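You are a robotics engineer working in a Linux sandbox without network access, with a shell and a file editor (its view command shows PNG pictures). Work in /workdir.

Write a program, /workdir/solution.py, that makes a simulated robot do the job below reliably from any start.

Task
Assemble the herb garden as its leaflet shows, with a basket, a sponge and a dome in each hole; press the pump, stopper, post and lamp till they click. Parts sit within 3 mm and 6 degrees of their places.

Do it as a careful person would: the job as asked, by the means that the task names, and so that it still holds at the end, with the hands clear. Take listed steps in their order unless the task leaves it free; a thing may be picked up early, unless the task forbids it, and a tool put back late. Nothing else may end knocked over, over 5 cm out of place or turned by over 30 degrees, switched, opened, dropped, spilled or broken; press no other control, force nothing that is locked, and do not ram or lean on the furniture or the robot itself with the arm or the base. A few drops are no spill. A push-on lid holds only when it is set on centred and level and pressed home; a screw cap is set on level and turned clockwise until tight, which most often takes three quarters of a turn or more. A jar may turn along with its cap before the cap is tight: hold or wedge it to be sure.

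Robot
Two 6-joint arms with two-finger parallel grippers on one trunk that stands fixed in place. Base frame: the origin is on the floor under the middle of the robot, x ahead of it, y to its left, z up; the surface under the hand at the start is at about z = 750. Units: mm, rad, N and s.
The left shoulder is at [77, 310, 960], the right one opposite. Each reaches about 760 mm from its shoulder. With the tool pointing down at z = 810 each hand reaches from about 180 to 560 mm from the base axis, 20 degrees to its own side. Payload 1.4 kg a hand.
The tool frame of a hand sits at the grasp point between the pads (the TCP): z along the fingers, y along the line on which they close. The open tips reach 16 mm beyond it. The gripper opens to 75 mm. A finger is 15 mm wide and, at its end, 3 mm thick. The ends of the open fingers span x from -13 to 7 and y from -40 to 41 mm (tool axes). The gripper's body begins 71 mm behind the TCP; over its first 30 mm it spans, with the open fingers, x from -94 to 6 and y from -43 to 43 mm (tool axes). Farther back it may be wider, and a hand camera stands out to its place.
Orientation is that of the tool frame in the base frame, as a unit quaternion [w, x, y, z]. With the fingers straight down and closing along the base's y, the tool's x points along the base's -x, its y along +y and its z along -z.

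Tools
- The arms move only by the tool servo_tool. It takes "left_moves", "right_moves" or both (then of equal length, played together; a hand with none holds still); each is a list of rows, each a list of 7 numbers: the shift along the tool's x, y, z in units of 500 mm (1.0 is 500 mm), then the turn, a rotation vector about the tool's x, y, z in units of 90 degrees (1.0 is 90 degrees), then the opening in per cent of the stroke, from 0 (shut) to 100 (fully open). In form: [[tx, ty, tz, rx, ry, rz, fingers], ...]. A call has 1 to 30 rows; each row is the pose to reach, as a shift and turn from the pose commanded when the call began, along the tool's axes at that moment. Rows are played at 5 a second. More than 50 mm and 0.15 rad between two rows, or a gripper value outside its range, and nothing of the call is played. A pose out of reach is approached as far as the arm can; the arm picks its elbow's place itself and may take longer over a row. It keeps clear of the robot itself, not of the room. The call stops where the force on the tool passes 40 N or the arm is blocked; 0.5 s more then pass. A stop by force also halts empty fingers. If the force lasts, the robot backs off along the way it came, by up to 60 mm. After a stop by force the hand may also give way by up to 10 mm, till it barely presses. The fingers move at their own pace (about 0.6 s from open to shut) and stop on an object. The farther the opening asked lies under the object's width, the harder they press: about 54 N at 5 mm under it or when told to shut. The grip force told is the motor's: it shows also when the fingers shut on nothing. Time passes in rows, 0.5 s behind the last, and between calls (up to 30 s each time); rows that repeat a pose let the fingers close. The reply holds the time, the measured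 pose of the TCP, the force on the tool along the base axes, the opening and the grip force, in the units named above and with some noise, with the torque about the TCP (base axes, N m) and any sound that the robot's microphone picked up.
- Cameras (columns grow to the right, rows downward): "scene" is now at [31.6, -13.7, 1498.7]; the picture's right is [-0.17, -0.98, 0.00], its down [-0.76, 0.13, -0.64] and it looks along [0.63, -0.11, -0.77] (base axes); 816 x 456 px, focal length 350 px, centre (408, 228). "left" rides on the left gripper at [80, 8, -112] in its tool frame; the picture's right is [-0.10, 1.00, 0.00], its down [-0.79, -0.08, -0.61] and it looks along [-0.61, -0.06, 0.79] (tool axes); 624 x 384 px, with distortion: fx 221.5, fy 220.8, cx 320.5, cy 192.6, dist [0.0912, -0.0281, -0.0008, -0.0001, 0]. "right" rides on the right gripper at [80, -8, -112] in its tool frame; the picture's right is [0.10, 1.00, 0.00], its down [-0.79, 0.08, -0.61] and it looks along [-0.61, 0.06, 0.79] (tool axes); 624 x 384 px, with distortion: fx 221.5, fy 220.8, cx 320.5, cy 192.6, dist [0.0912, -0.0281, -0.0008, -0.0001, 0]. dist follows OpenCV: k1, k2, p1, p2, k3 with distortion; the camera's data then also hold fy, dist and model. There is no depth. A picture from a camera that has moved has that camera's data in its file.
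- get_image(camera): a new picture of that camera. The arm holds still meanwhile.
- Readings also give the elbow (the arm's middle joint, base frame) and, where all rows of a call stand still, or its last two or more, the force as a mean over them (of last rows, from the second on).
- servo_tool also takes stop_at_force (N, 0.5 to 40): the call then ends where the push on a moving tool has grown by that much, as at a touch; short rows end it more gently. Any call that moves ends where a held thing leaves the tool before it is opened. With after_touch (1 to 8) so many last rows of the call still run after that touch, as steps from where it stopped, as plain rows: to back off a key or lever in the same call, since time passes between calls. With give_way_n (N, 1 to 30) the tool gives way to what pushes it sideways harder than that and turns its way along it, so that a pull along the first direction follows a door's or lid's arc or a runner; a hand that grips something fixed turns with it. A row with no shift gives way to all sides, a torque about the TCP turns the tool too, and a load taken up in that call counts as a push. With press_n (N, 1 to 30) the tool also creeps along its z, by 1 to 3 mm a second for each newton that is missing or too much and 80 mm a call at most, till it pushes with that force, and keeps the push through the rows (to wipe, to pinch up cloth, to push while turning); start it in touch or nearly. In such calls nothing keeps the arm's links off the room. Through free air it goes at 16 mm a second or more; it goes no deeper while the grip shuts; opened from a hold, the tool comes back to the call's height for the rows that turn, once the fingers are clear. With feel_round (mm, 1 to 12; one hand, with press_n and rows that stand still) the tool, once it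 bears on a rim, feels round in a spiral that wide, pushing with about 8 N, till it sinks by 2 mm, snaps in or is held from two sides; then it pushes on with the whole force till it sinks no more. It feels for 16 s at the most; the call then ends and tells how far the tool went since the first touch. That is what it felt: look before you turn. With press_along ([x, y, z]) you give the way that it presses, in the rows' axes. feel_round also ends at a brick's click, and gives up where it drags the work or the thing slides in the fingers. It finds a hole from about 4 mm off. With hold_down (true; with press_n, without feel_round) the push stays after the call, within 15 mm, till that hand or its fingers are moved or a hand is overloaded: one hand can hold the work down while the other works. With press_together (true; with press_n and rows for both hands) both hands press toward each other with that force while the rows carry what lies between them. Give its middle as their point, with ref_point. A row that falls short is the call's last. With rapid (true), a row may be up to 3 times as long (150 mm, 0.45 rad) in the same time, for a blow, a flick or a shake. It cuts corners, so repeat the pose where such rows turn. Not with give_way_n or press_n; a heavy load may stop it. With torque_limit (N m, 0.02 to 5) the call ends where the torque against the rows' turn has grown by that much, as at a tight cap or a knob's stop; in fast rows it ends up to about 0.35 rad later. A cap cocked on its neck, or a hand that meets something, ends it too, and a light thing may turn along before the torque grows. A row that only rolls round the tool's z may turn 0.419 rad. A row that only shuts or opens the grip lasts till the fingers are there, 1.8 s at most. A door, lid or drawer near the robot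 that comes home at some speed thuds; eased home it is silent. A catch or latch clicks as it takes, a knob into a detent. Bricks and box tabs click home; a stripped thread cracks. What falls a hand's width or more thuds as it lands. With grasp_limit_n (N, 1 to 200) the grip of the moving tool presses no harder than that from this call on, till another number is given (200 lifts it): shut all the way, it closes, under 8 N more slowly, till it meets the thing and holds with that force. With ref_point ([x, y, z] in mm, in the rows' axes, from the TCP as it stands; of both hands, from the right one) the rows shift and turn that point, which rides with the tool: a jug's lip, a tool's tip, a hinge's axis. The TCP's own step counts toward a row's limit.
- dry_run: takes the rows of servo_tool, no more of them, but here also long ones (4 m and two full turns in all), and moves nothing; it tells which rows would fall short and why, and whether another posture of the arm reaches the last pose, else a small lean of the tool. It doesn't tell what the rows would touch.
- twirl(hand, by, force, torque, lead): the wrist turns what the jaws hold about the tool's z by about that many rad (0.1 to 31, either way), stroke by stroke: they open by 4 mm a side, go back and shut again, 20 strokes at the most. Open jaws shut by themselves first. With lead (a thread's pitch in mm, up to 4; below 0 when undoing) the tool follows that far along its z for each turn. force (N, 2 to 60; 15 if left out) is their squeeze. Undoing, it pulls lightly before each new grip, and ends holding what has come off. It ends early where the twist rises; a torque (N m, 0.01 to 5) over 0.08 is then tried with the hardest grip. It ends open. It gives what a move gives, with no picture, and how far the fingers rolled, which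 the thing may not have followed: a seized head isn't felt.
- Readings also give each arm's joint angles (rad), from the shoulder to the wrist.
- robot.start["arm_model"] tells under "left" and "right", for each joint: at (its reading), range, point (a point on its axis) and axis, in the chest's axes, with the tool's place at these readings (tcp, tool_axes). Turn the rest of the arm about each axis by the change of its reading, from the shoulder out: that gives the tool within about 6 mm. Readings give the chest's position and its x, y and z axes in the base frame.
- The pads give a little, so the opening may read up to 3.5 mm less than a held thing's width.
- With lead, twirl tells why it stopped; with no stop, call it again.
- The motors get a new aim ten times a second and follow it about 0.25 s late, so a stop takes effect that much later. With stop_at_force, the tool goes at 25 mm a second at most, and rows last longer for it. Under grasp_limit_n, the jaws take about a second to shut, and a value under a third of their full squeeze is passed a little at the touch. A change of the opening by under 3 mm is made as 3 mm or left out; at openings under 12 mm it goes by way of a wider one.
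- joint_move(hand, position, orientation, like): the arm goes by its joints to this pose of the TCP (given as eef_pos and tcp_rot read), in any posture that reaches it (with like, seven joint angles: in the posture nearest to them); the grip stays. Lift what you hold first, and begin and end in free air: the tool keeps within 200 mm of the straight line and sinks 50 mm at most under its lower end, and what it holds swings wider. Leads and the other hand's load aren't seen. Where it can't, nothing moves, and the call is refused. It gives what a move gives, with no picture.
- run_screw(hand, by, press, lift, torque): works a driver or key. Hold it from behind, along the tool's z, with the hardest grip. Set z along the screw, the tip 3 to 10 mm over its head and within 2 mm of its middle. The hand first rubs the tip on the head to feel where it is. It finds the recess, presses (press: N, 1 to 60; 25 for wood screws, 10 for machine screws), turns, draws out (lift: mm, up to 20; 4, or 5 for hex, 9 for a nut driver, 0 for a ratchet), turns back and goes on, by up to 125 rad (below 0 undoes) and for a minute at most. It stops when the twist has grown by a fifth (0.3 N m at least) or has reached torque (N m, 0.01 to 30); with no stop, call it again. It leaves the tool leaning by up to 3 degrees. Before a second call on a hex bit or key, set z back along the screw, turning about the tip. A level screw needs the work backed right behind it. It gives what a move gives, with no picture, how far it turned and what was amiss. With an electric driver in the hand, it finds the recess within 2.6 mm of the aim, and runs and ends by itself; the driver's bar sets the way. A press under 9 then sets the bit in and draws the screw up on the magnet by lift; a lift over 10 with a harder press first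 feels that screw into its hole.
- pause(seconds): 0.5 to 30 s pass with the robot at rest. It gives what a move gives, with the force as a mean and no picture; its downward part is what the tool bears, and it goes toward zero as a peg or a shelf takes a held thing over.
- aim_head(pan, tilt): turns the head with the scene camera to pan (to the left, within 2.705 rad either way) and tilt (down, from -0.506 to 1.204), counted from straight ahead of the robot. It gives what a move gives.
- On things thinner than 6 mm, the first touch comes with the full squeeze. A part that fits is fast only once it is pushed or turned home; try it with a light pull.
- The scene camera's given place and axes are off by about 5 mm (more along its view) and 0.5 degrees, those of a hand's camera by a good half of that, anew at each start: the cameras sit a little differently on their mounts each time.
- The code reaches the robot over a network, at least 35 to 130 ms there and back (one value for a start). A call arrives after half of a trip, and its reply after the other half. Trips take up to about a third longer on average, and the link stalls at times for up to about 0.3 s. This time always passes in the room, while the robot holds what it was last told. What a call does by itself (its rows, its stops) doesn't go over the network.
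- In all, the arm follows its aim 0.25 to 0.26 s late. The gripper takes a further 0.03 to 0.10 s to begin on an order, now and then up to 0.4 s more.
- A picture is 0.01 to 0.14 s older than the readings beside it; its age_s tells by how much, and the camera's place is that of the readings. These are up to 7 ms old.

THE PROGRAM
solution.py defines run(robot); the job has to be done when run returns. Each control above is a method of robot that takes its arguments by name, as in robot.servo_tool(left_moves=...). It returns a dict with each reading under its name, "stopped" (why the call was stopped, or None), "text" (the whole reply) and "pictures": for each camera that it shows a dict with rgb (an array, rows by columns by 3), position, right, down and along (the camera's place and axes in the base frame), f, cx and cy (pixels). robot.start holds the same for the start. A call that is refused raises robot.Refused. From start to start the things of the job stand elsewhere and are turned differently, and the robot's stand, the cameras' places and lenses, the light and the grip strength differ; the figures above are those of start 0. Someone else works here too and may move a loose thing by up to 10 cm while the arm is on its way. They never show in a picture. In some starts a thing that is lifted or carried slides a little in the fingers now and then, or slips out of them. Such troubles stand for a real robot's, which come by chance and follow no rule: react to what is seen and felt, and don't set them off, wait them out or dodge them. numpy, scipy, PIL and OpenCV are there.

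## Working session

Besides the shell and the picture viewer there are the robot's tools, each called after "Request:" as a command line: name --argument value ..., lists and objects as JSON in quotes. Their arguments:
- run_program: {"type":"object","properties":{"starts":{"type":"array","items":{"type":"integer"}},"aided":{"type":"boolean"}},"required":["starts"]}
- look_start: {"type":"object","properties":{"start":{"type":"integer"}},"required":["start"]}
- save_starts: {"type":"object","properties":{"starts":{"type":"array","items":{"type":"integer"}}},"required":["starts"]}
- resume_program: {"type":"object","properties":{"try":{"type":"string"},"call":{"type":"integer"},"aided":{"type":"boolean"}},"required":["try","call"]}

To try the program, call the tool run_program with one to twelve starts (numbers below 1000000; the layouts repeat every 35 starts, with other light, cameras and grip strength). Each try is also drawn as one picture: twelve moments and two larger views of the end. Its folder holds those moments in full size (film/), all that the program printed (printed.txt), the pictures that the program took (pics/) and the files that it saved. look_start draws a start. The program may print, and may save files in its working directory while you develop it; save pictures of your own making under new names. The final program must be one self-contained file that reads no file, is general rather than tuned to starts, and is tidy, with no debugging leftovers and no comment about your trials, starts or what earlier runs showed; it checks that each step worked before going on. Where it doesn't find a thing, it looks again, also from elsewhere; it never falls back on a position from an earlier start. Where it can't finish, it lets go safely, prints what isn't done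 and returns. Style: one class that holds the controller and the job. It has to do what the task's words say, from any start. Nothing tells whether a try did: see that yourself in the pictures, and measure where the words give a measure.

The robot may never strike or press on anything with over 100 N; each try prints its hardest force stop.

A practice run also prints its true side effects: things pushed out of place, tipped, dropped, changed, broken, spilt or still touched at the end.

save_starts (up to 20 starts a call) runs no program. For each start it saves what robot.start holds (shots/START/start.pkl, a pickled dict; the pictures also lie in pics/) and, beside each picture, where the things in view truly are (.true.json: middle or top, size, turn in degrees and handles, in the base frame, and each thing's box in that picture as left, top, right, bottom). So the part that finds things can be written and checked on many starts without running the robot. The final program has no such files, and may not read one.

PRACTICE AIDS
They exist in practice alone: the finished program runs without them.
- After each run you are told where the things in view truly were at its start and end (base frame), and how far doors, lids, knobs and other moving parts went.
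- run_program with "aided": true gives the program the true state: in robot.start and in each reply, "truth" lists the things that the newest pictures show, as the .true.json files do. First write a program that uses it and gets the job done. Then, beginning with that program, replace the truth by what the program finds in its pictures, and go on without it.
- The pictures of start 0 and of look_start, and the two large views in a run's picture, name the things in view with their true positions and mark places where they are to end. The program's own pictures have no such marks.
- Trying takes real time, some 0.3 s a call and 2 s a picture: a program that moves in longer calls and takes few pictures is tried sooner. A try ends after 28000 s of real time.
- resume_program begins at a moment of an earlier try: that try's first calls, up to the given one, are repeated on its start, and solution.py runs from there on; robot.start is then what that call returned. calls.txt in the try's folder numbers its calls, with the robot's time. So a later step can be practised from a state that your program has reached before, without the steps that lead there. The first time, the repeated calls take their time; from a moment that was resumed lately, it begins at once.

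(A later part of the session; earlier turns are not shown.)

View /workdir/dev/m.png

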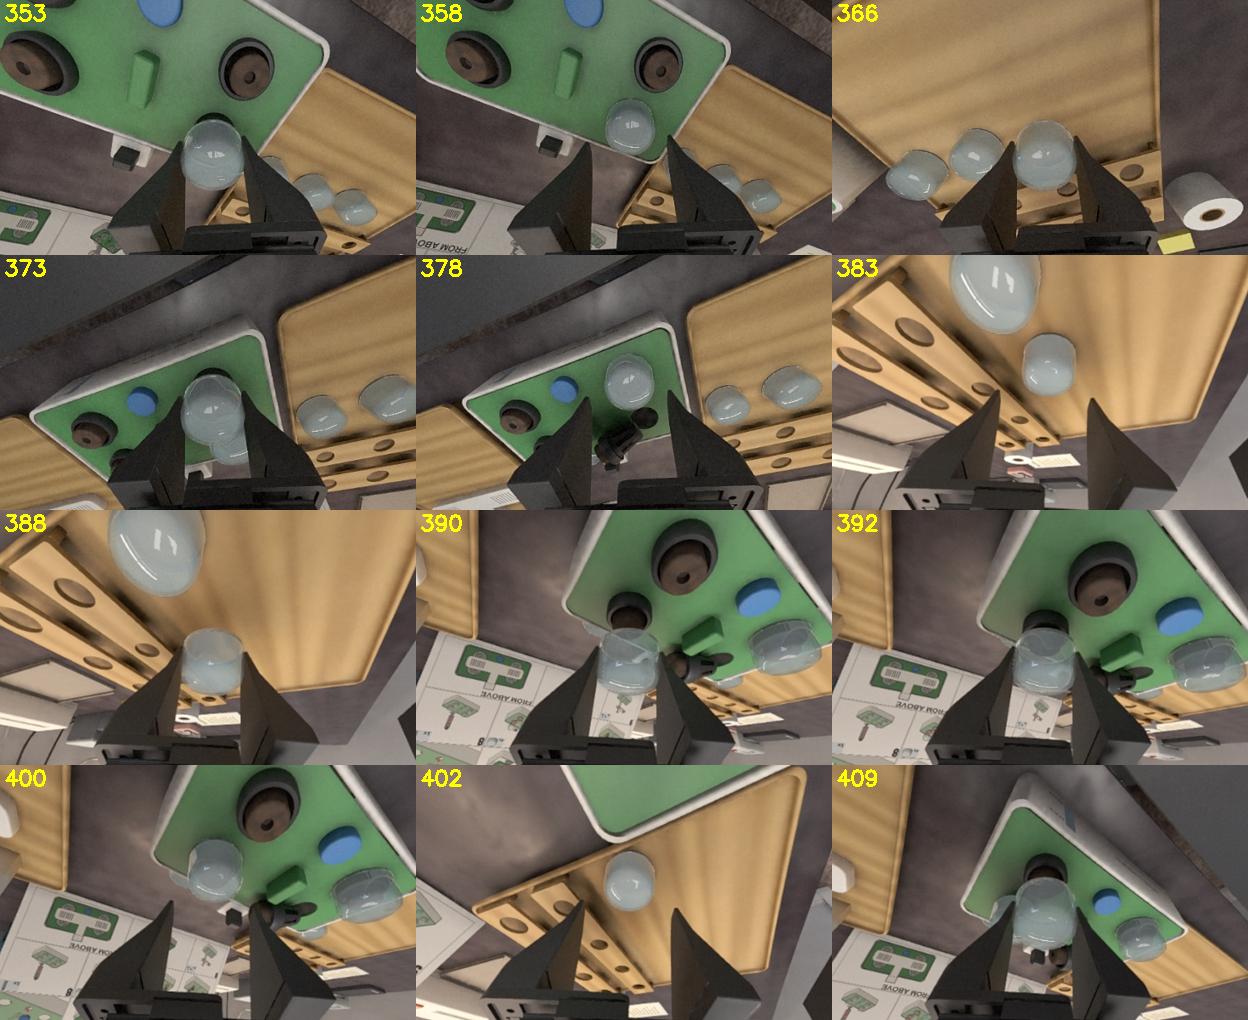

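```bash
cd /workdir; cmp solution.py dev/final_v2.py && echo same; wc solution.py; ls dev dev/src; ls | tail -30
```

```text
same
 1607 10465 85324 solution.py
dev:
ab.py
b2.py
b3.py
b4.py
b5.py
b6.py
base0.py
bd.py
build.py
bundle.py
c1.pkl
c1.py
c2.pkl
c2.py
c3.pkl
c3.py
cache.py
calib.py
cam.py
col.py
cp.py
cq.py
d122.py
d2.py
de.py
e.py
e1.py
e2.py
ed.py
endm.py
f1.py
fin.pkl
fin.py
fin2.py
fin3.py
final_v1.py
final_v2.py
fr.pkl
fr.py
fr2.py
held.pkl
ins.py
jump.py
kin.py
lay.py
lib.py
lim.py
m.png
m1.png
m1.py
mc.py
mc2.py
mont.py
mv.py
mv2.py
o1.txt
o2.txt
p.sh
pd.py
pf.py
pf_basket.png
pf_basket.txt
pf_dome.png
pf_dome.txt
pf_sponge.png
pf_sponge.txt
pf_stopper.png
pf_stopper.txt
pm.py
post.pkl
pp.py
prof.py
prof2.py
q1.py
q2.py
q3.py
q4.py
rc.pkl
rc.py
reach1.py
refits.py
replay.py
resume.json
retry.py
roll.py
s.py
sh.py
sheet0.png
sheet1.png
sheet2.png
slides.py
so.py
sp.py
sq.py
sq2.py
t1.py
t2.py
t3.py
t4.py
t5.py
t6.py
tab.py
th.py
th2.py
th3.py
tilt.py
top.py
tp.py
tp2.py
tr.py
tr2.py
tt.py
v.py
vis.py
w1.py
w2.py
why.py
x_1.py
x_2.py
x_collect.py
x_dev.py
x_r.py
z1.py
zoom.py
dev
pics
runs
shots
solution.py
src
src_old1
src_old2
src_old3
src_old4
src_old5
src_old6
src_v1
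src_v2
start0ls: cannot access 'dev/src': No such file or directory
```

```bash
cd /workdir; grep -n "def \|^class " solution.py
```

```text
19:def first(entry):
23:def among(thing, things):
27:def pose(place=(0, 0, 0), axes=np.eye(3)):
33:def shift(x=0.0, y=0.0, z=0.0):
37:def turn(axis, angle):
46:def spin(degrees):
50:def inv(T):
54:def apply(T, points):
58:def unit(v):
62:def from_twist(x):
66:def to_twist(T):
70:def heading(T):
75:def wrap(degrees):
79:def distance(A, B):
83:def angle_between(A, B):
87:def derivative(place, state):
93:def covariance(spread, frame=np.eye(4)):
100:def lean(T):
105:def level(T):
110:def tool(yaw, tilt):
127:def circle(radius, z, x=0.0, y=0.0):
132:def oblong(width, depth, z, x=0.0, y=0.0, corner=0.0):
141:def hull(points):
146:def loft(rings, material, rims=None, sides=True, hole=False, crease=False, solid=True, step=3.0):
171:def block(width, depth, low, high, material, x=0.0, y=0.0, corner=0.0, **options):
175:def lathe(profile, material, x=0.0, y=0.0, **options):
179:def without(shape, x, y):
185:def frame(width, depth, wall, low, high):
193:def join(*parts):
205:def tone(rgb):
210:def unlike(tones, material):
215:def balance(picture):
225:def read_picture(picture, gains=1):
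235:def project(view, points):
246:def in_picture(view, pixels):
250:def sample(image, pixels):
256:def hidden(points, eye, hulls, margin):
266:def clearance(points, hulls):
271:def outline(view, shape, T, covers=()):
299:def find_edges(view, line, reach):
315:def unlike_at(view, material, pixels):
320:def filling(view, material, pixels):
325:def agreement(view, line, pixels, gap):
333:def slopes(view, line, T):
342:def trusted(weight, misfit, reach):
346:def robust_step(slope, offset, weight, reach, prior, drift):
476:def shoulder(sign):
481:def forward(sign, q):
487:def backward(sign, T):
501:def leeway(q):
506:def jacobian(sign, q):
531:class HerbGarden:
538:    def __init__(self, robot):
550:    def new_slot(self, doubt):
554:    def forget(self, thing, doubt):
559:    def new_arm(self, name, sign):
573:    def read_pose(self, arm):
577:    def opening(self, arm):
581:    def fading(arm, q):
585:    def true_pose(self, arm, q, state=None):
590:    def joints_for(self, arm, T):
595:    def joints(self, arm):
598:    def hand(self, arm):
601:    def where(self, thing):
607:    def is_held(self, thing):
610:    def other(self, arm):
614:    def things(self):
618:    def missing(self, kind):
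621:    def loosen(self, thing, T):
630:    def note_grip(self, arm):
637:    def all(self, kind):
640:    def loose(self, kind):
643:    def floor(self, places, tanks=(), rims=False):
656:    def eye_pose(self, view, state):
661:    def in_view(self, view, thing):
667:    def covers(self, view):
676:    def trace(view, thing, T, covers):
678:        def apart(shape, place):
686:    def snap(self, eye):
705:    def age(self, arm, q):
714:    def match_fingers(self, view):
728:    def sweep(self, view, things, doubt, pivot, count):
748:    def measure(self, view, thing, covers, reach):
761:    def match_one(self, view, thing, doubt, reaches=(4, 3, 2, 2)):
771:    def sweep_eye(self, view, things):
779:    def filter_rows(self, view, edges, eye_moves):
793:    def match(self, view, things):
799:        def move():
822:    def refit(self, view, thing, spread, frame):
824:        def shown():
836:    def follow_post(self, view, post):
842:        def brightness(half, heights):
852:    def look(self, eye):
870:    def core(thing):
874:    def search(self, view, thing, centre, extent):
900:    def likeness(self, view, thing):
915:    def is_taken(self, thing, T):
924:    def find(self, view, thing, candidates):
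943:    def discover(self, view, kinds, areas=None):
955:    def send(self, arm, joints, grip=None, **options):
972:    def aim(self, arm):
975:    def rows_through(self, arm, corners, pace=35):
987:    def line_to(self, arm, goal):
994:    def send_shaking(self, arm, rows, **options):
1000:    def glide(self, arm, goal, exact=False):
1013:    def rise(self, arm, height=40):
1016:    def miss(self, arm, goal, point=PINCH):
1021:    def settle(self, arm, goal, play, point=PINCH):
1031:    def relax(self, arm):
1035:    def squeeze(self, arm, opening, force=200):
1038:    def room(self, arm, T, opening, load=None, ignore=()):
1058:    def back_edge(self):
1062:    def raised(self, arm, T, height):
1071:    def travel(self, arm, goal, shake=False, **options):
1077:        def slack(T):
1087:    def park(self, arm):
1092:    def use(self, arm):
1100:    def grasp(thing, side, tilt):
1106:    def alike(thing):
1111:    def bearing(arm, place):
1115:    def strain(self, arm, T, lift):
1123:    def crowding(self, arm, T, opening, lift, ignore=()):
1128:    def best_turn(self, arm, thing, T, grasp, opening, lift):
1137:    def seat_turn(self, arm, thing, target, grasp, width):
1141:    def plan(self, thing, target):
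1159:    def choose(self, kind, base, seats):
1174:    def plan_press(self, thing):
1187:    def viewpoint(self, arm, place, sight, yaw, ignore=()):
1199:    def peer(self, place):
1210:    def overview(self):
1215:    def seek(self, kind):
1228:    def confirm(self, view, thing):
1240:    def check_tank(self, eyes):
1249:    def watch(self, arm, place):
1258:    def astray(self, view, thing, slack=1.0):
1269:    def inspect(self, thing):
1275:    def take(self, thing, plan):
1299:    def let_go(self, arm):
1306:    def put_back(self, arm):
1316:    def seat_pose(self, arm, x=0, y=0, z=0):
1320:    def align(self, arm, eyes, x, y):
1334:    def lower(self, arm, x, y):
1351:    def insert(self, arm):
1373:    def count_seated(self, thing, base, seat, height):
1380:    def leave_seated(self, arm):
1386:    def sits_already(self, kind, base, seats):
1398:    def bear_down(self, arm, goal, point, height, forces=PUSHES):
1410:    def press(self, thing):
1422:    def clicked(self, thing):
1425:    def press_home(self, thing):
1442:    def secure(self):
1455:    def review(self):
1465:    def tank_way(self):
1477:    def plan_slide(self, way):
1490:    def slide_tank(self):
1508:    def leave_tank(self, arm):
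1514:    def survey(self):
1532:    def fit(self, kind, base, seats):
1551:    def recover(self):
1565:    def persist(self, action, *arguments):
1578:    def withdraw(self):
1589:    def steps_left(self):
1595:    def assemble(self):
1606:def run(robot):
```

```bash
cd /workdir; sed -n 1095,1607p solution.py
```

```text
        self.last_arm = arm

    # ---------------------------------------------------------------------------- planning

    @staticmethod
    def grasp(thing, side, tilt):
        """The tool's pose in a part's frame when it faces the part from this side."""
        grip, angle = GRIPS[thing.kind], np.radians(tilt)
        return shift(0, grip.y, grip.tip + 6 * np.cos(angle) + 7 * abs(np.sin(angle))) @ tool(side, tilt) @ inv(PINCH)

    @staticmethod
    def alike(thing):
        """The turns about its axis that leave a part looking the same."""
        return [spin(angle) for angle in range(0, 360, KINDS[thing.kind].repeat or 15)]

    @staticmethod
    def bearing(arm, place):
        """Direction from the shoulder to a place, in degrees."""
        return np.degrees(np.arctan2(*(place - shoulder(arm.sign))[1::-1]))

    def strain(self, arm, T, lift):
        """How awkward a tool pose and the one above it are for the arm, or if it was tried in vain; infinite if out of reach."""
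        low, high = [self.joints_for(arm, shift(z=z) @ T) for z in (0, lift)]
        free = min(leeway(low), leeway(high))
        cramped = max(0, 220 - np.linalg.norm((apply(T, -WRIST_TO_TOOL[:3, 3]) - shoulder(arm.sign))[:2])) / 20
        tried = 4 * sum(distance(T, other) < 30 and angle_between(T, other) < .4 for other in arm.tried)
        return np.inf if free < .08 else 30 * max(0, .35 - free) + abs(low[5]) + 2 * abs(low[4] - np.pi / 2) + cramped + tried

    def crowding(self, arm, T, opening, lift, ignore=()):
        """How near the open hand comes to things on its way down to T; infinite if it would touch one."""
        gap = min(self.room(arm, shift(z=z) @ T, opening, ignore=[*ignore, self.other(arm)]) for z in (0, lift / 2, lift))
        return np.inf if gap < 1 else max(0, 7 - gap)

    def best_turn(self, arm, thing, T, grasp, opening, lift):
        """Of the turns that leave the part at T looking the same, the handiest one, as (cost, turn)."""
        best = (np.inf, None)
        for cost, turned in sorted([(self.strain(arm, T @ turned @ grasp, lift), turned) for turned in self.alike(thing)],
                                   key=first):
            if cost < best[0]:
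                best = min(best, (cost + self.crowding(arm, T @ turned @ grasp, opening, lift, [thing]), turned), key=first)
        return best

    def seat_turn(self, arm, thing, target, grasp, width):
        fit = FITS[thing.kind]
        return self.best_turn(arm, thing, shift(z=max(fit.stages[-1][0], 0)) @ target, grasp, width + 12, fit.arrive + 5)

    def plan(self, thing, target):
        """The handiest arm, grasp and turn for taking a part to the target pose, or None.

        Where room is short, the hand comes down a little aside, and a finger pushes the part over as it shuts.
        """
        best, grip = (np.inf, None), GRIPS[thing.kind]
        for aside, tilt, arm, (side, width) in itertools.product((0, 8, -8, 16, -16), TILTS, self.arms, grip.widths.items()):
            cost = abs(aside) + max(tilt / 6, -tilt / 2) + (arm is not self.last_arm)
            grasp, opening = self.grasp(thing, side, tilt), min(75, width + grip.lift / 2 + 2 * abs(aside))
            if cost < best[0]:
                taking, before = self.best_turn(arm, thing, self.where(thing), grasp @ shift(y=aside), opening - 6, grip.lift)
                if cost + taking < best[0]:
                    putting, after = self.seat_turn(arm, thing, target, grasp, width)
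                    if cost + taking + putting < best[0]:
                        best = cost + taking + putting, Record(arm=arm, grasp=before @ grasp, aside=aside, width=width,
                                                               opening=opening, turn=after @ inv(before))
        return best[1]

    def choose(self, kind, base, seats):
        """The next loose part, its seat and the plan for it.

        A part that lies on the tank goes first, then the side of the last arm; far seats go before near ones.
        """
        side = self.last_arm.sign
        loose = sorted(self.loose(kind), key=lambda thing: (distance(thing.T, self.tank.T) > 150, side * thing.T[1, 3]))
        for thing, seat in itertools.product(loose, sorted(seats, key=lambda seat: (self.where(base) @ seat)[:2, 3] @ (-1, side))):
            plan = self.plan(thing, self.where(base) @ seat)
            if plan is not None:
                plan.base, plan.seat, plan.tries = base, seat, 0
                plan.arm.tried += [thing.T @ plan.grasp, self.where(base) @ seat @ plan.turn @ plan.grasp]
                return thing, plan
        raise RuntimeError(f'no {kind} can be taken to its seat')

    def plan_press(self, thing):
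        """The handiest arm for pressing on a seated part, and the tool's pose in the part's frame."""
        (top, opening), best = PRESSED[thing.kind], (np.inf, None, None)
        for tilt, arm, yaw in itertools.product(range(0, 45, 5), self.arms, range(0, 360, 30)):
            touch = shift(z=top) @ tool(yaw, tilt) @ inv(FINGERTIPS)
            cost = tilt / 4 + 2 * (arm is not self.last_arm) + self.strain(arm, self.where(thing) @ touch, 40)
            if cost < best[0]:
                best = min(best, (cost + self.crowding(arm, self.where(thing) @ touch, opening, 40, [thing]), arm, touch), key=first)
        if best[1] is None:
            raise RuntimeError(f'the {thing.kind} cannot be reached')
        best[1].tried.append(self.where(thing) @ best[2])
        return best[1:]

    def viewpoint(self, arm, place, sight, yaw, ignore=()):
        """The handiest tool pose from about this direction that has the place at a point of sight, as (cost, pose)."""
        best = (np.inf, None)
        for tilt, off in itertools.product((12, 22, 34, 46), (0, -20, 20, -40, 40)):
            T = pose(place) @ tool(yaw + off, tilt) @ inv(sight)
            cost = tilt / 10 + abs(off) / 10 + self.strain(arm, T, 0)
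            if cost < best[0] and self.room(arm, T, 75, ignore=ignore) > 25:
                best = cost, T
        return best

    # ---------------------------------------------------------------------------- looking

    def peer(self, place):
        """Looks at a place with the free hand that gets there best, else with the head."""
        options = [(*self.viewpoint(arm, place, AHEAD, self.bearing(arm, place), self.arms), arm)
                   for arm in self.arms if arm.held is None]
        _, T, arm = min(options, key=first)
        if T is None:
            return self.overview()
        self.use(arm)
        self.travel(arm, T, grip=75)
        return self.look(arm)

    def overview(self):
        for arm in self.arms:
            self.park(arm)
        return self.look(self.head)

    def seek(self, kind):
        """Looks for the missing things of a kind, with the head and then with the hands from place to place."""
        if self.missing(kind) and kind not in DARK:
            self.discover(self.overview(), [kind], [WORKSPACE])
        last = [thing.last_seen[:2, 3] for thing in self.missing(kind) if thing.last_seen is not None]
        places = last + [tray.T[:2, 3] for tray in self.all('tray')][::-1]
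        around = itertools.product((260, 400, 540), range(-600, 400, 190))
        for place in places + sorted(map(np.array, around), key=lambda other: np.linalg.norm(other - (places or [0])[0])):
            if self.missing(kind):
                self.discover(self.peer(np.r_[place, TABLE + 50]), [kind], [(place, 170)])
        if self.missing(kind):
            raise RuntimeError(f'a {kind} is nowhere to be seen')

    def confirm(self, view, thing):
        """Makes sure that a loose thing is where it is thought to be. If it is not, looks round for it and raises an error."""
        if self.likeness(view, thing) > .4:
            return
        before = thing.T
        self.loosen(thing, None)
        self.discover(view, [thing.kind], [(before[:2, 3], 130)])
        if thing.T is None:
            thing.mistaken.append(before)
        if thing.T is None or distance(thing.T, before) > 12 or angle_between(thing.T, before) > .2:
            raise RuntimeError(f'the {thing.kind} is not where it was')

    def check_tank(self, eyes):
        """Looks with these cameras and makes sure that the tank has stayed in its place."""
        for eye in eyes:
            view = self.look(eye)
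            matches = [thing.match for thing in (self.tank, *self.all('deck'))
                       if thing.match is not None and among(self.tank, (thing, thing.holder))]
            if max(matches, default=1) < .4 and eye is not self.head and not (eye.held and eye.held.kind in TALL):
                self.confirm(view, self.tank)

    def watch(self, arm, place):
        """Brings the other hand to look at a place from the side. Gives the cameras that see the place."""
        other = self.other(arm)
        T = self.viewpoint(other, place, BETWEEN_FINGERS, 80 * other.sign)[1]
        if T is None:
            return [arm, self.head]
        self.travel(other, T, grip=75)
        return [arm, other, self.head]

    def astray(self, view, thing, slack=1.0):
        """The pose in which a view shows a placed part out of its seat, or None if it sits there."""
        seated, middle = thing.T, shift(z=thing.core[1])
        aside = np.linalg.norm((self.where(thing) - self.where(thing.place.base) @ thing.place.seat)[:2, 3])
        self.refit(view, thing, FREE, middle)
        seen, likeness = self.where(thing), self.likeness(view, thing)
        off, thing.T = to_twist(inv(seated @ middle) @ thing.T @ middle), seated
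        tipped = np.hypot(*off[3:5]) * thing.core[0] * (thing.kind == 'deck')
        excess = max(np.hypot(*off[:2]) / 4, (off[2] + tipped) / FITS[thing.kind].proud, .35 / (likeness + 1e-6))
        return seen if excess > slack or thing.kind == 'dome' and aside > 2.7 else None

    def inspect(self, thing):
        """Takes a close look at a placed part. Gives its pose if it is out of its seat, else None."""
        return self.astray(self.peer(apply(self.where(thing), (0, 0, thing.core[1]))), thing)

    # ---------------------------------------------------------------------------- handling

    def take(self, thing, plan):
        """Grips a thing where it stands."""
        arm, above, approach = plan.arm, shift(z=GRIPS[thing.kind].lift), plan.grasp @ shift(y=plan.aside)
        self.use(arm)
        self.travel(arm, above @ thing.T @ approach, shake=True, grip=plan.opening)
        for _ in range(3):
            self.confirm(self.look(arm), thing)
            goal = thing.T @ approach
            if np.linalg.norm(self.miss(arm, above @ goal)[:2]) < 5:
                break
            self.settle(arm, above @ goal, 2)
        self.glide(arm, goal, exact=True)
        if self.miss(arm, goal)[2] > 10:
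            raise RuntimeError(f'the fingers met something over the {thing.kind}')
        self.squeeze(arm, 0, GRIPS[thing.kind].force)
        if not -7.5 < self.opening(arm) - plan.width < 3:
            raise RuntimeError(f'the fingers missed the {thing.kind}')
        slid = to_twist(inv(self.hand(arm) @ PINCH) @ goal @ PINCH) * (1, 0, 1, 0, 1, 0)
        plan.origin, thing.T = goal @ inv(plan.grasp), PINCH @ from_twist(slid) @ inv(PINCH) @ inv(plan.grasp)
        thing.holder, arm.held, arm.hold, arm.plan = arm, thing, self.opening(arm), plan
        self.note_grip(arm)
        if thing.kind in RACKED:
            thing.shape = KINDS[thing.kind].shape

    def let_go(self, arm):
        thing = arm.held
        self.relax(arm)
        self.loosen(thing, self.where(thing))
        self.squeeze(arm, min(75, arm.hold + 15))
        self.rise(arm, GRIPS[thing.kind].lift)

    def put_back(self, arm):
        """Sets the held part down where it was taken from."""
        thing, place = arm.held, arm.plan.origin
        self.travel(arm, shift(z=35) @ place @ inv(thing.T), shake=True)
        self.look(arm)
        self.settle(arm, shift(z=25) @ place @ inv(thing.T), 1.2, thing.T)
        self.glide(arm, place @ inv(thing.T))
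        self.let_go(arm)
        self.loosen(thing, place)

    def seat_pose(self, arm, x=0, y=0, z=0):
        """The tool's pose that has the held part this far from its seat."""
        return shift(x, y, z) @ self.where(arm.plan.base) @ arm.plan.seat @ arm.plan.turn @ inv(arm.held.T)

    def align(self, arm, eyes, x, y):
        """Brings the held part to rest just over its seat. Tells whether it hangs free there."""
        thing, fit = arm.held, FITS[arm.held.kind]
        for _ in range(3):
            goal = self.seat_pose(arm, x, y, fit.hover)
            self.settle(arm, goal, fit.play, thing.T)
            if self.clicked(thing) or self.miss(arm, goal, thing.T)[2] > HELD_UP:
                return False
            self.check_tank(eyes)
            miss = self.miss(arm, self.seat_pose(arm, x, y, fit.hover), thing.T)
            if np.hypot(*miss[:2]) < 1.5 * fit.play and miss[2] > -4:
                break
        return True

    def lower(self, arm, x, y):
        """Lowers the held part into its seat. Tells whether it went in."""
        thing, fit, goal = arm.held, FITS[arm.held.kind], self.seat_pose(arm, x, y)
        for z, limit in fit.stages:
            self.glide(arm, shift(z=z) @ goal)
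            miss = self.miss(arm, goal, thing.T)
            if self.clicked(thing):
                return True
            if miss[2] > limit or thing.kind == 'deck' and np.hypot(*miss[3:5]) > .015:
                return False
        if thing.kind in TALL:
            self.bear_down(arm, goal, thing.T, fit.proud)
        if thing.kind == 'dome':
            self.settle(arm, self.seat_pose(arm, z=1.5), 1, thing.T)
            return np.linalg.norm(self.miss(arm, self.seat_pose(arm, z=1.5), thing.T)[:3]) < 3.5
        return True

    def insert(self, arm):
        """Takes the held part to its seat and lowers it into it. Where it meets a rim, it tries again a little aside."""
        thing, fit, eyes = arm.held, FITS[arm.held.kind], [arm]
        self.use(arm)
        self.look(arm)
        arm.plan.tries += 1
        if arm.plan.tries > 2 or self.strain(arm, self.seat_pose(arm), fit.arrive) == np.inf:
            self.put_back(arm)
            raise RuntimeError(f'the {thing.kind} does not reach its seat in this grip')
        self.travel(arm, self.seat_pose(arm, z=fit.arrive), shake=True)
        if thing.kind in TALL:
            eyes = self.watch(arm, apply(self.where(arm.plan.base) @ arm.plan.seat, (0, 0, 22)))
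        self.check_tank(eyes)
        for x, y in GROPING:
            if self.align(arm, eyes, x, y) and self.lower(arm, x, y) or self.clicked(thing):
                return
            arm.slip = KNOCKED
            self.glide(arm, self.seat_pose(arm, x, y, fit.hover + 15))
            self.look(arm)
        self.put_back(arm)
        raise RuntimeError(f'the {thing.kind} does not go into its seat')

    def count_seated(self, thing, base, seat, height):
        """From now on a part counts as sitting in a seat, though it may still stand this high in it."""
        thing.T, thing.holder, thing.drift = inv(self.tank.T) @ self.where(base) @ seat, self.tank, covariance(SEATED)
        play = 2 if thing.kind == 'dome' else .7
        self.forget(thing, covariance([play, play, .05, 1e-4, 1e-4, .005]))
        thing.place, self.placed = Record(base=base, seat=seat, height=height), thing

    def leave_seated(self, arm):
        thing, base, seat = arm.held, arm.plan.base, arm.plan.seat
        height = np.clip((self.where(thing) - self.where(base) @ seat)[2, 3], 0, FITS[thing.kind].proud)
        self.let_go(arm)
        self.count_seated(thing, base, seat, height)

    def sits_already(self, kind, base, seats):
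        """Looks whether a part that was last known to be at a free seat has ended up in it."""
        for thing, seat in itertools.product(self.missing(kind) + self.loose(kind), seats):
            before, goal = thing.T, self.where(base) @ seat
            last = thing.last_seen if before is None else before
            if last is not None and np.linalg.norm((last - goal)[:2, 3]) < 25:
                self.count_seated(thing, base, seat, FITS[kind].proud / 2)
                if self.inspect(thing) is None:
                    return True
                self.loosen(thing, before)
        return False

    def bear_down(self, arm, goal, point, height, forces=PUSHES):
        """Pushes a frame that rides on the tool down toward its place at the goal, harder and harder until a click."""
        clicks, down = self.clicks, np.array([0, 0, -1])
        load = np.r_[down, np.cross(goal[:3, :3] @ point[:3, 3], down)]
        bend = jacobian(arm.sign, self.joints_for(arm, goal)).T @ load / STIFFNESS
        for force in forces:
            q = self.joints_for(arm, shift(z=np.clip(self.miss(arm, goal, point)[2], 0, height)) @ goal)
            self.send(arm, self.rows_through(arm, [q + force * bend], 12))
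            if self.clicks > clicks or self.miss(arm, goal, point)[2] < -10:
                break
        self.send(arm, self.rows_through(arm, [q], 10))

    def press(self, thing):
        """Presses with the fingertips on a placed part."""
        (arm, touch), height = self.plan_press(thing), thing.place.height
        self.use(arm)
        self.travel(arm, shift(z=height + 25) @ self.where(thing) @ touch, shake=True, grip=PRESSED[thing.kind][1])
        self.look(arm)
        goal = self.where(thing) @ touch
        self.settle(arm, shift(z=height + 10) @ goal, 1.5, FINGERTIPS)
        self.glide(arm, shift(z=height) @ goal)
        self.bear_down(arm, goal, FINGERTIPS, height, PUSHES if thing.kind in CLICKING else PUSHES[:3])
        self.glide(arm, shift(z=height + 30) @ goal)

    def clicked(self, thing):
        return thing.kind in CLICKING and self.clicks > CLICKING.index(thing.kind)

    def press_home(self, thing):
        """Checks a placed part and presses it where that is needed. Gives its pose if it is out of its seat, else None."""
        seen = self.astray(self.look(self.last_arm), thing, .55 if thing.kind == 'dome' else 1)
        if seen is not None:
            seen = self.inspect(thing)
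        centred = seen is None or np.linalg.norm((seen - self.where(thing))[:2, 3]) < 4
        if centred and thing.kind in CLICKING:
            for _ in range(2):
                self.press(thing)
                if self.clicked(thing):
                    return None
            return self.where(thing) @ shift(z=thing.place.height)
        if centred and seen is not None and thing.kind in PRESSED:
            self.press(thing)
            return self.astray(self.look(self.last_arm), thing)
        return seen

    def secure(self):
        """Counts the part just placed as done once it is home, or else as loose again."""
        thing = self.placed
        seen = None if self.clicked(thing) else self.press_home(thing)
        if seen is not None:
            self.loosen(thing, seen)
            return
        thing.done, self.left.tried, self.right.tried = True, [], []
        if thing.kind == 'deck':
            self.tank.shape, self.tank.material, self.tank.core = COVERED_TANK, GREEN, (50, TANK_RIM)
        if all(other.done for other in self.kit if other.kind == 'dome'):
            self.review()

    def review(self):
        """Makes sure that no dome has been jolted out of its seat."""
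        self.overview()
        for dome in [dome for dome in self.all('dome') if dome.match is not None and dome.match < .45]:
            seen = self.inspect(dome)
            if seen is not None and dome.match is not None:
                self.loosen(dome, seen)

    # ---------------------------------------------------------------------------- the tank

    def tank_way(self):
        """Poses by which the tank slides to the near end of the lane between the trays, its peg away."""
        right, left = sorted([tray.T[:2, 3] for tray in self.all('tray')], key=lambda place: place[1])
        near, lane = max(left[0] - 105, 270), (left[1] + right[1]) / 2
        now = np.r_[self.tank.T[:2, 3], wrap(heading(self.tank.T) + 90)]
        stops = [now, (near, lane + 22, 0)]
        if abs(now[2]) > 20:
            stops[1:1] = [(max(near, 340), lane, now[2]), (max(near, 340), lane, 0)]
        way = [point for a, b in zip(stops, stops[1:])
               for point in np.linspace(a, b, int(np.linalg.norm(np.subtract(a, b) * (1, 1, 2)) / 15) + 2)[1:]]
        return [shift(x, y, TABLE) @ spin(yaw - 90) for x, y, yaw in way]

    def plan_slide(self, way):
        """The grasp of the tank's peg that follows the way farthest."""
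        best, seated = (0, None), [thing for thing in self.things if thing.holder is self.tank]
        for tilt, arm, (side, width) in itertools.product(range(0, 50, 8), self.arms, GRIPS['tank'].widths.items()):
            grasp, ignore = self.grasp(self.tank, side, tilt), [self.tank, self.other(arm), *seated]
            cost = self.strain(arm, self.tank.T @ grasp, 40)
            if cost < np.inf and self.crowding(arm, self.tank.T @ grasp, 35, 40) < np.inf:
                reached = list(itertools.takewhile(lambda T: self.strain(arm, T @ grasp, 40) < np.inf
                                                   and self.room(arm, T @ grasp, 35, ignore=ignore) > 12, way))
                gain = len(reached) - (cost + tilt / 8) / 20
                best = max(best, (gain, Record(arm=arm, grasp=grasp, aside=0, width=width, opening=35, way=reached)), key=first)
        return best[1]

    def slide_tank(self):
        """Slides the tank by its peg to where both hands reach all of it."""
        tank = self.tank
        for _ in range(5):
            way = self.tank_way()
            if distance(tank.T, way[-1]) < 22 and abs(wrap(heading(tank.T) + 90)) < 7:
                return
            plan = self.plan_slide(way)
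            if plan is None:
                return
            self.take(tank, plan)
            arm, goal = plan.arm, plan.way[-1] @ inv(tank.T)
            self.send(arm, self.rows_through(arm, [self.joints_for(arm, T @ inv(tank.T)) for T in plan.way], 12))
            for _ in range(2):
                self.send(arm, self.rows_through(arm, [self.aim(arm) + .8 * (self.joints_for(arm, goal) - self.joints(arm))], 8))
            self.leave_tank(arm)
            self.confirm(self.look(arm), tank)

    def leave_tank(self, arm):
        self.let_go(arm)
        self.loosen(self.tank, shift(*self.tank.T[:2, 3], TABLE) @ spin(heading(self.tank.T)))

    # ----------------------------------------------------------------------------- the job

    def survey(self):
        """Finds the kit: the light things with the head, the small dark ones with a hand."""
        for arm in self.arms:
            self.park(arm)
        scene = self.snap(self.head)
        self.discover(scene, [kind for kind in KINDS if kind not in DARK])
        self.match(scene, self.things)
        self.seek('tray')
        self.seek('tank')
        for arm in (self.right, self.left):
            self.use(arm)
            self.travel(arm, shift(330, self.tank.T[1, 3] - 130 * arm.sign, 940) @ tool(15 * arm.sign, 15), shake=True)
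            self.look(arm)
        for tray in self.all('tray'):
            if any(distance(tray.T, dome.T) < 200 for dome in self.all('dome')):
                self.discover(self.peer(tray.T[:3, 3] + (75, 0, 60)), RACKED, [(tray.T[:2, 3], 145)])
        self.discover(scene, ['pump'])

    def fit(self, kind, base, seats):
        """Brings one part to one of the free seats."""
        self.seek('tank')
        base = self.all(base)[0]
        if self.trouble is not None and self.sits_already(kind, base, seats):
            return
        self.seek(kind)
        arm = next((arm for arm in self.arms if arm.held is not None), None)
        if arm is None:
            if kind != 'lamp':
                self.slide_tank()
            thing, plan = self.choose(kind, base, seats)
            self.take(thing, plan)
            arm = plan.arm
            self.rise(arm)
        if not self.clicked(arm.held):
            self.insert(arm)
        self.leave_seated(arm)

    def recover(self):
        """Brings the working hand clear of the things after a setback."""
        arm = self.last_moved
        if arm.held is self.tank:
            self.leave_tank(arm)
        else:
            self.relax(arm)
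            if arm.held is None:
                self.squeeze(arm, min(75, self.opening(arm) + 15))
            elif self.clicked(arm.held):
                return
            if self.room(arm, self.hand(arm), self.opening(arm), arm.held and (arm.held, arm.held.T)) < 20:
                self.rise(arm, 30)

    def persist(self, action, *arguments):
        """Does a thing, again after each setback up to a limit. Tells whether it was done."""
        for _ in range(7):
            try:
                if self.trouble is not None:
                    self.recover()
                action(*arguments)
                self.trouble = None
                return True
            except (RuntimeError, self.robot.Refused) as error:
                self.trouble = error
        return False

    def withdraw(self):
        """Sets down what is still held and takes both hands clear."""
        for arm in self.arms:
            if arm.held is not None and self.clicked(arm.held):
                self.leave_seated(arm)
            elif arm.held is not None:
                self.use(arm)
                self.put_back(arm)
        for arm in self.arms:
            self.park(arm)

    def steps_left(self):
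        """The leaflet's steps that still have free seats, with those seats."""
        taken = [thing.place.seat for thing in self.kit if thing.done]
        steps = [(kind, base, [seat for seat in seats if not among(seat, taken)]) for kind, base, seats in STEPS]
        return [step for step in steps if step[2]]

    def assemble(self):
        going = self.persist(self.survey)
        for _ in range(len(self.kit) + 10):
            if going and self.steps_left():
                going = self.persist(self.fit, *self.steps_left()[0]) and self.persist(self.secure)
        if self.steps_left():
            left = ', '.join(f'{len(seats)} x {kind}' for kind, _, seats in self.steps_left())
            print(f'Not done: {left} ({self.trouble or "a part does not stay in its seat"}).')
        self.persist(self.withdraw)


def run(robot):
    HerbGarden(robot).assemble()
```

```bash
cd /workdir; ls src; ls runs | tail -15; cat dev/build.py; cat dev/replay.py
```

```text
a_geometry.py
b_shapes.py
c_camera.py
d_kit.py
e_see.py
f_move.py
g_hands.py
z_run.py
030_start221
030_start222
030_start223
031_start224
031_start225
031_start226
031_start227
031_start228
031_start229
031_start230
031_start231
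031_start232
031_start233
031_start234
031_start235
import glob,sys,re
s=''.join(open(f).read() for f in sorted(glob.glob('/workdir/src/[a-y]_*.py')))
if len(sys.argv)>1: s+='\n'+''.join(open('/workdir/dev/'+f).read() for f in sys.argv[1:])
else: s=''.join(l for l in s.splitlines(True) if not l.strip().startswith('self.note('))+open('/workdir/src/z_run.py').read()
compile(s,'solution.py','exec'); open('/workdir/solution.py','w').write(s); print(s.count('\n'),'lines')
import sys,glob,json,os,pickle
src=''.join(open(f).read() for f in sorted(glob.glob('/workdir/src/[a-y]_*.py')))+open('/workdir/dev/x_dev.py').read()
os.makedirs('/tmp/rp',exist_ok=True); os.chdir('/tmp/rp'); exec(src,globals())
say=lambda *a: print(*a)
class Fake:
    Refused=Exception
    def __init__(s,start): s.start=start; s.log=[]; s.looks=[]; s.truth=None
    def get_image(s,camera): return dict(pictures={camera:s.pic})
def load(run,n):
    f=glob.glob('/workdir/runs/%s/pics/%03d_*.png'%(run,n))[0]; p=json.load(open(f[:-3]+'json')); p['rgb']=cv2.imread(f)[:,:,::-1].copy(); return p
def show(g,run,n,arm,opening):
    p=g.robot.pic=load(run,n); T=read_picture(p).told@inv(MOUNTS[arm.name]); x,y,z,w=Rotation.from_matrix(T[:3,:3]).as_quat()
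    g.reading={**g.reading,arm.name+'_eef_pos':T[:3,3],arm.name+'_tcp_rot':[w,x,y,z],arm.name+'_opening':opening}; g.base=n
    return g.look(arm)
def state(f):
    start=pickle.load(open(os.path.dirname(f)+'/log.pkl','rb'))[0]
    g=Dev(Fake(start)); g.robot.start={}; g.load(f); return g
if __name__=='__main__':
    g=state('/workdir/runs/026_start204/state_143_basket.pkl'); arm=g.left; R='025_start204'
    show(g,R,161,arm,53)
    thing,plan=g.choose('basket',g.all('deck')[0],g.steps_left()[0][2])
    show(g,R,163,arm,60)
    plan.origin,thing.T=thing.T,inv(plan.grasp); thing.holder,arm.held,arm.plan=arm,thing,plan; g.note_grip(arm); thing.shape=BASKET
    for n in (168,170,173,180,182,189,192,196,202):
        if n in(180,196): arm.slip=KNOCKED
        show(g,R,n,arm,38.4); print('    miss',tw(g.miss(arm,g.seat_pose(arm,z=45),thing.T)),'tank',g.tank.T[:2,3])
```

```bash
cd /workdir; cat dev/jump.py | head -40; ls runs/031_start229; sed -n 322,345p runs/031_start229/calls.txt | cut -c1-260
```

```text
# seated parts that jump or turn with no hand on them
import pickle,glob,sys,re,numpy as np
for d in sorted(glob.glob('/workdir/runs/'+sys.argv[1]+'*')):
    st,log=pickle.load(open(d+'/log.pkl','rb')); prev=None; out=[]; hands=[]
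    notes={}
    for l in open(d+'/dev.txt'):
        m=re.match(r' *(\d+) (\w+( \d+)?)',l)
        if m: notes.setdefault(int(m[1]),m[2])
    for i,(n,k,c) in enumerate(log):
        t=c.get('truth')
        if 'left_eef_pos' in c: hands=hands[-2:]+[np.array(c['left_eef_pos']),np.array(c['right_eef_pos'])]
        if not t: continue
        S={'basket':811,'sponge':818,'dome':841}; kind=lambda x:x['name'].split()[-1]
        if prev:
            tank=[x for x in t if kind(x)=='tank']; old=[x for x in prev if kind(x)=='tank']
            seated=[x for x in prev if kind(x) in S and abs(x['centre'][2]-S[kind(x)])<=1 and x['tilt']<2]; ev=[]
            if tank and old and abs(tank[0]['yaw']-old[0]['yaw'])<2:
                for x in seated:
                    same=[y for y in t if kind(y)==kind(x)]
                    if len(same)<4 or min(np.linalg.norm((h-x['centre'])[:2])+max(0,h[2]-880) for h in hands)<30: continue
                    y=min(same,key=lambda y:np.linalg.norm(np.subtract(y['centre'],x['centre']))); m=np.linalg.norm(np.subtract(y['centre'],x['centre'])); a=abs((y['yaw']-x['yaw']+180)%360-180)
                    if m>2.5 or a>4 or y['tilt']>2: ev.append('%s %.0fmm %d°'%(kind(x)[:2],m,a))
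            if ev: out.append('%d(%s,%d domes): %s'%(i+1,notes.get(i+1,''),sum(kind(x)=='dome' for x in seated),', '.join(ev[:3])))
        prev=t
    if out: print(d.split('/')[-1][:3],d[-3:],' | '.join(out[:4]))
calls.txt
film
film.png
pics
printed.txt
solution.py
322 713.6 s servo_tool
323 716.1 s servo_tool
324 717.9 s servo_tool
325 718.0 s get_image
326 724.4 s servo_tool
327 724.4 s get_image
328 728.2 s servo_tool
329 731.1 s servo_tool
330 731.2 s get_image
331 734.7 s servo_tool
332 734.8 s get_image
333 736.8 s servo_tool
334 738.0 s servo_tool
335 739.2 s servo_tool
336 740.9 s servo_tool
337 741.0 s get_image
338 747.2 s servo_tool
339 753.9 s servo_tool
340 755.9 s servo_tool
341 756.0 s get_image
342 758.0 s servo_tool
343 759.0 s servo_tool
344 761.6 s servo_tool
345 763.4 s servo_tool
```

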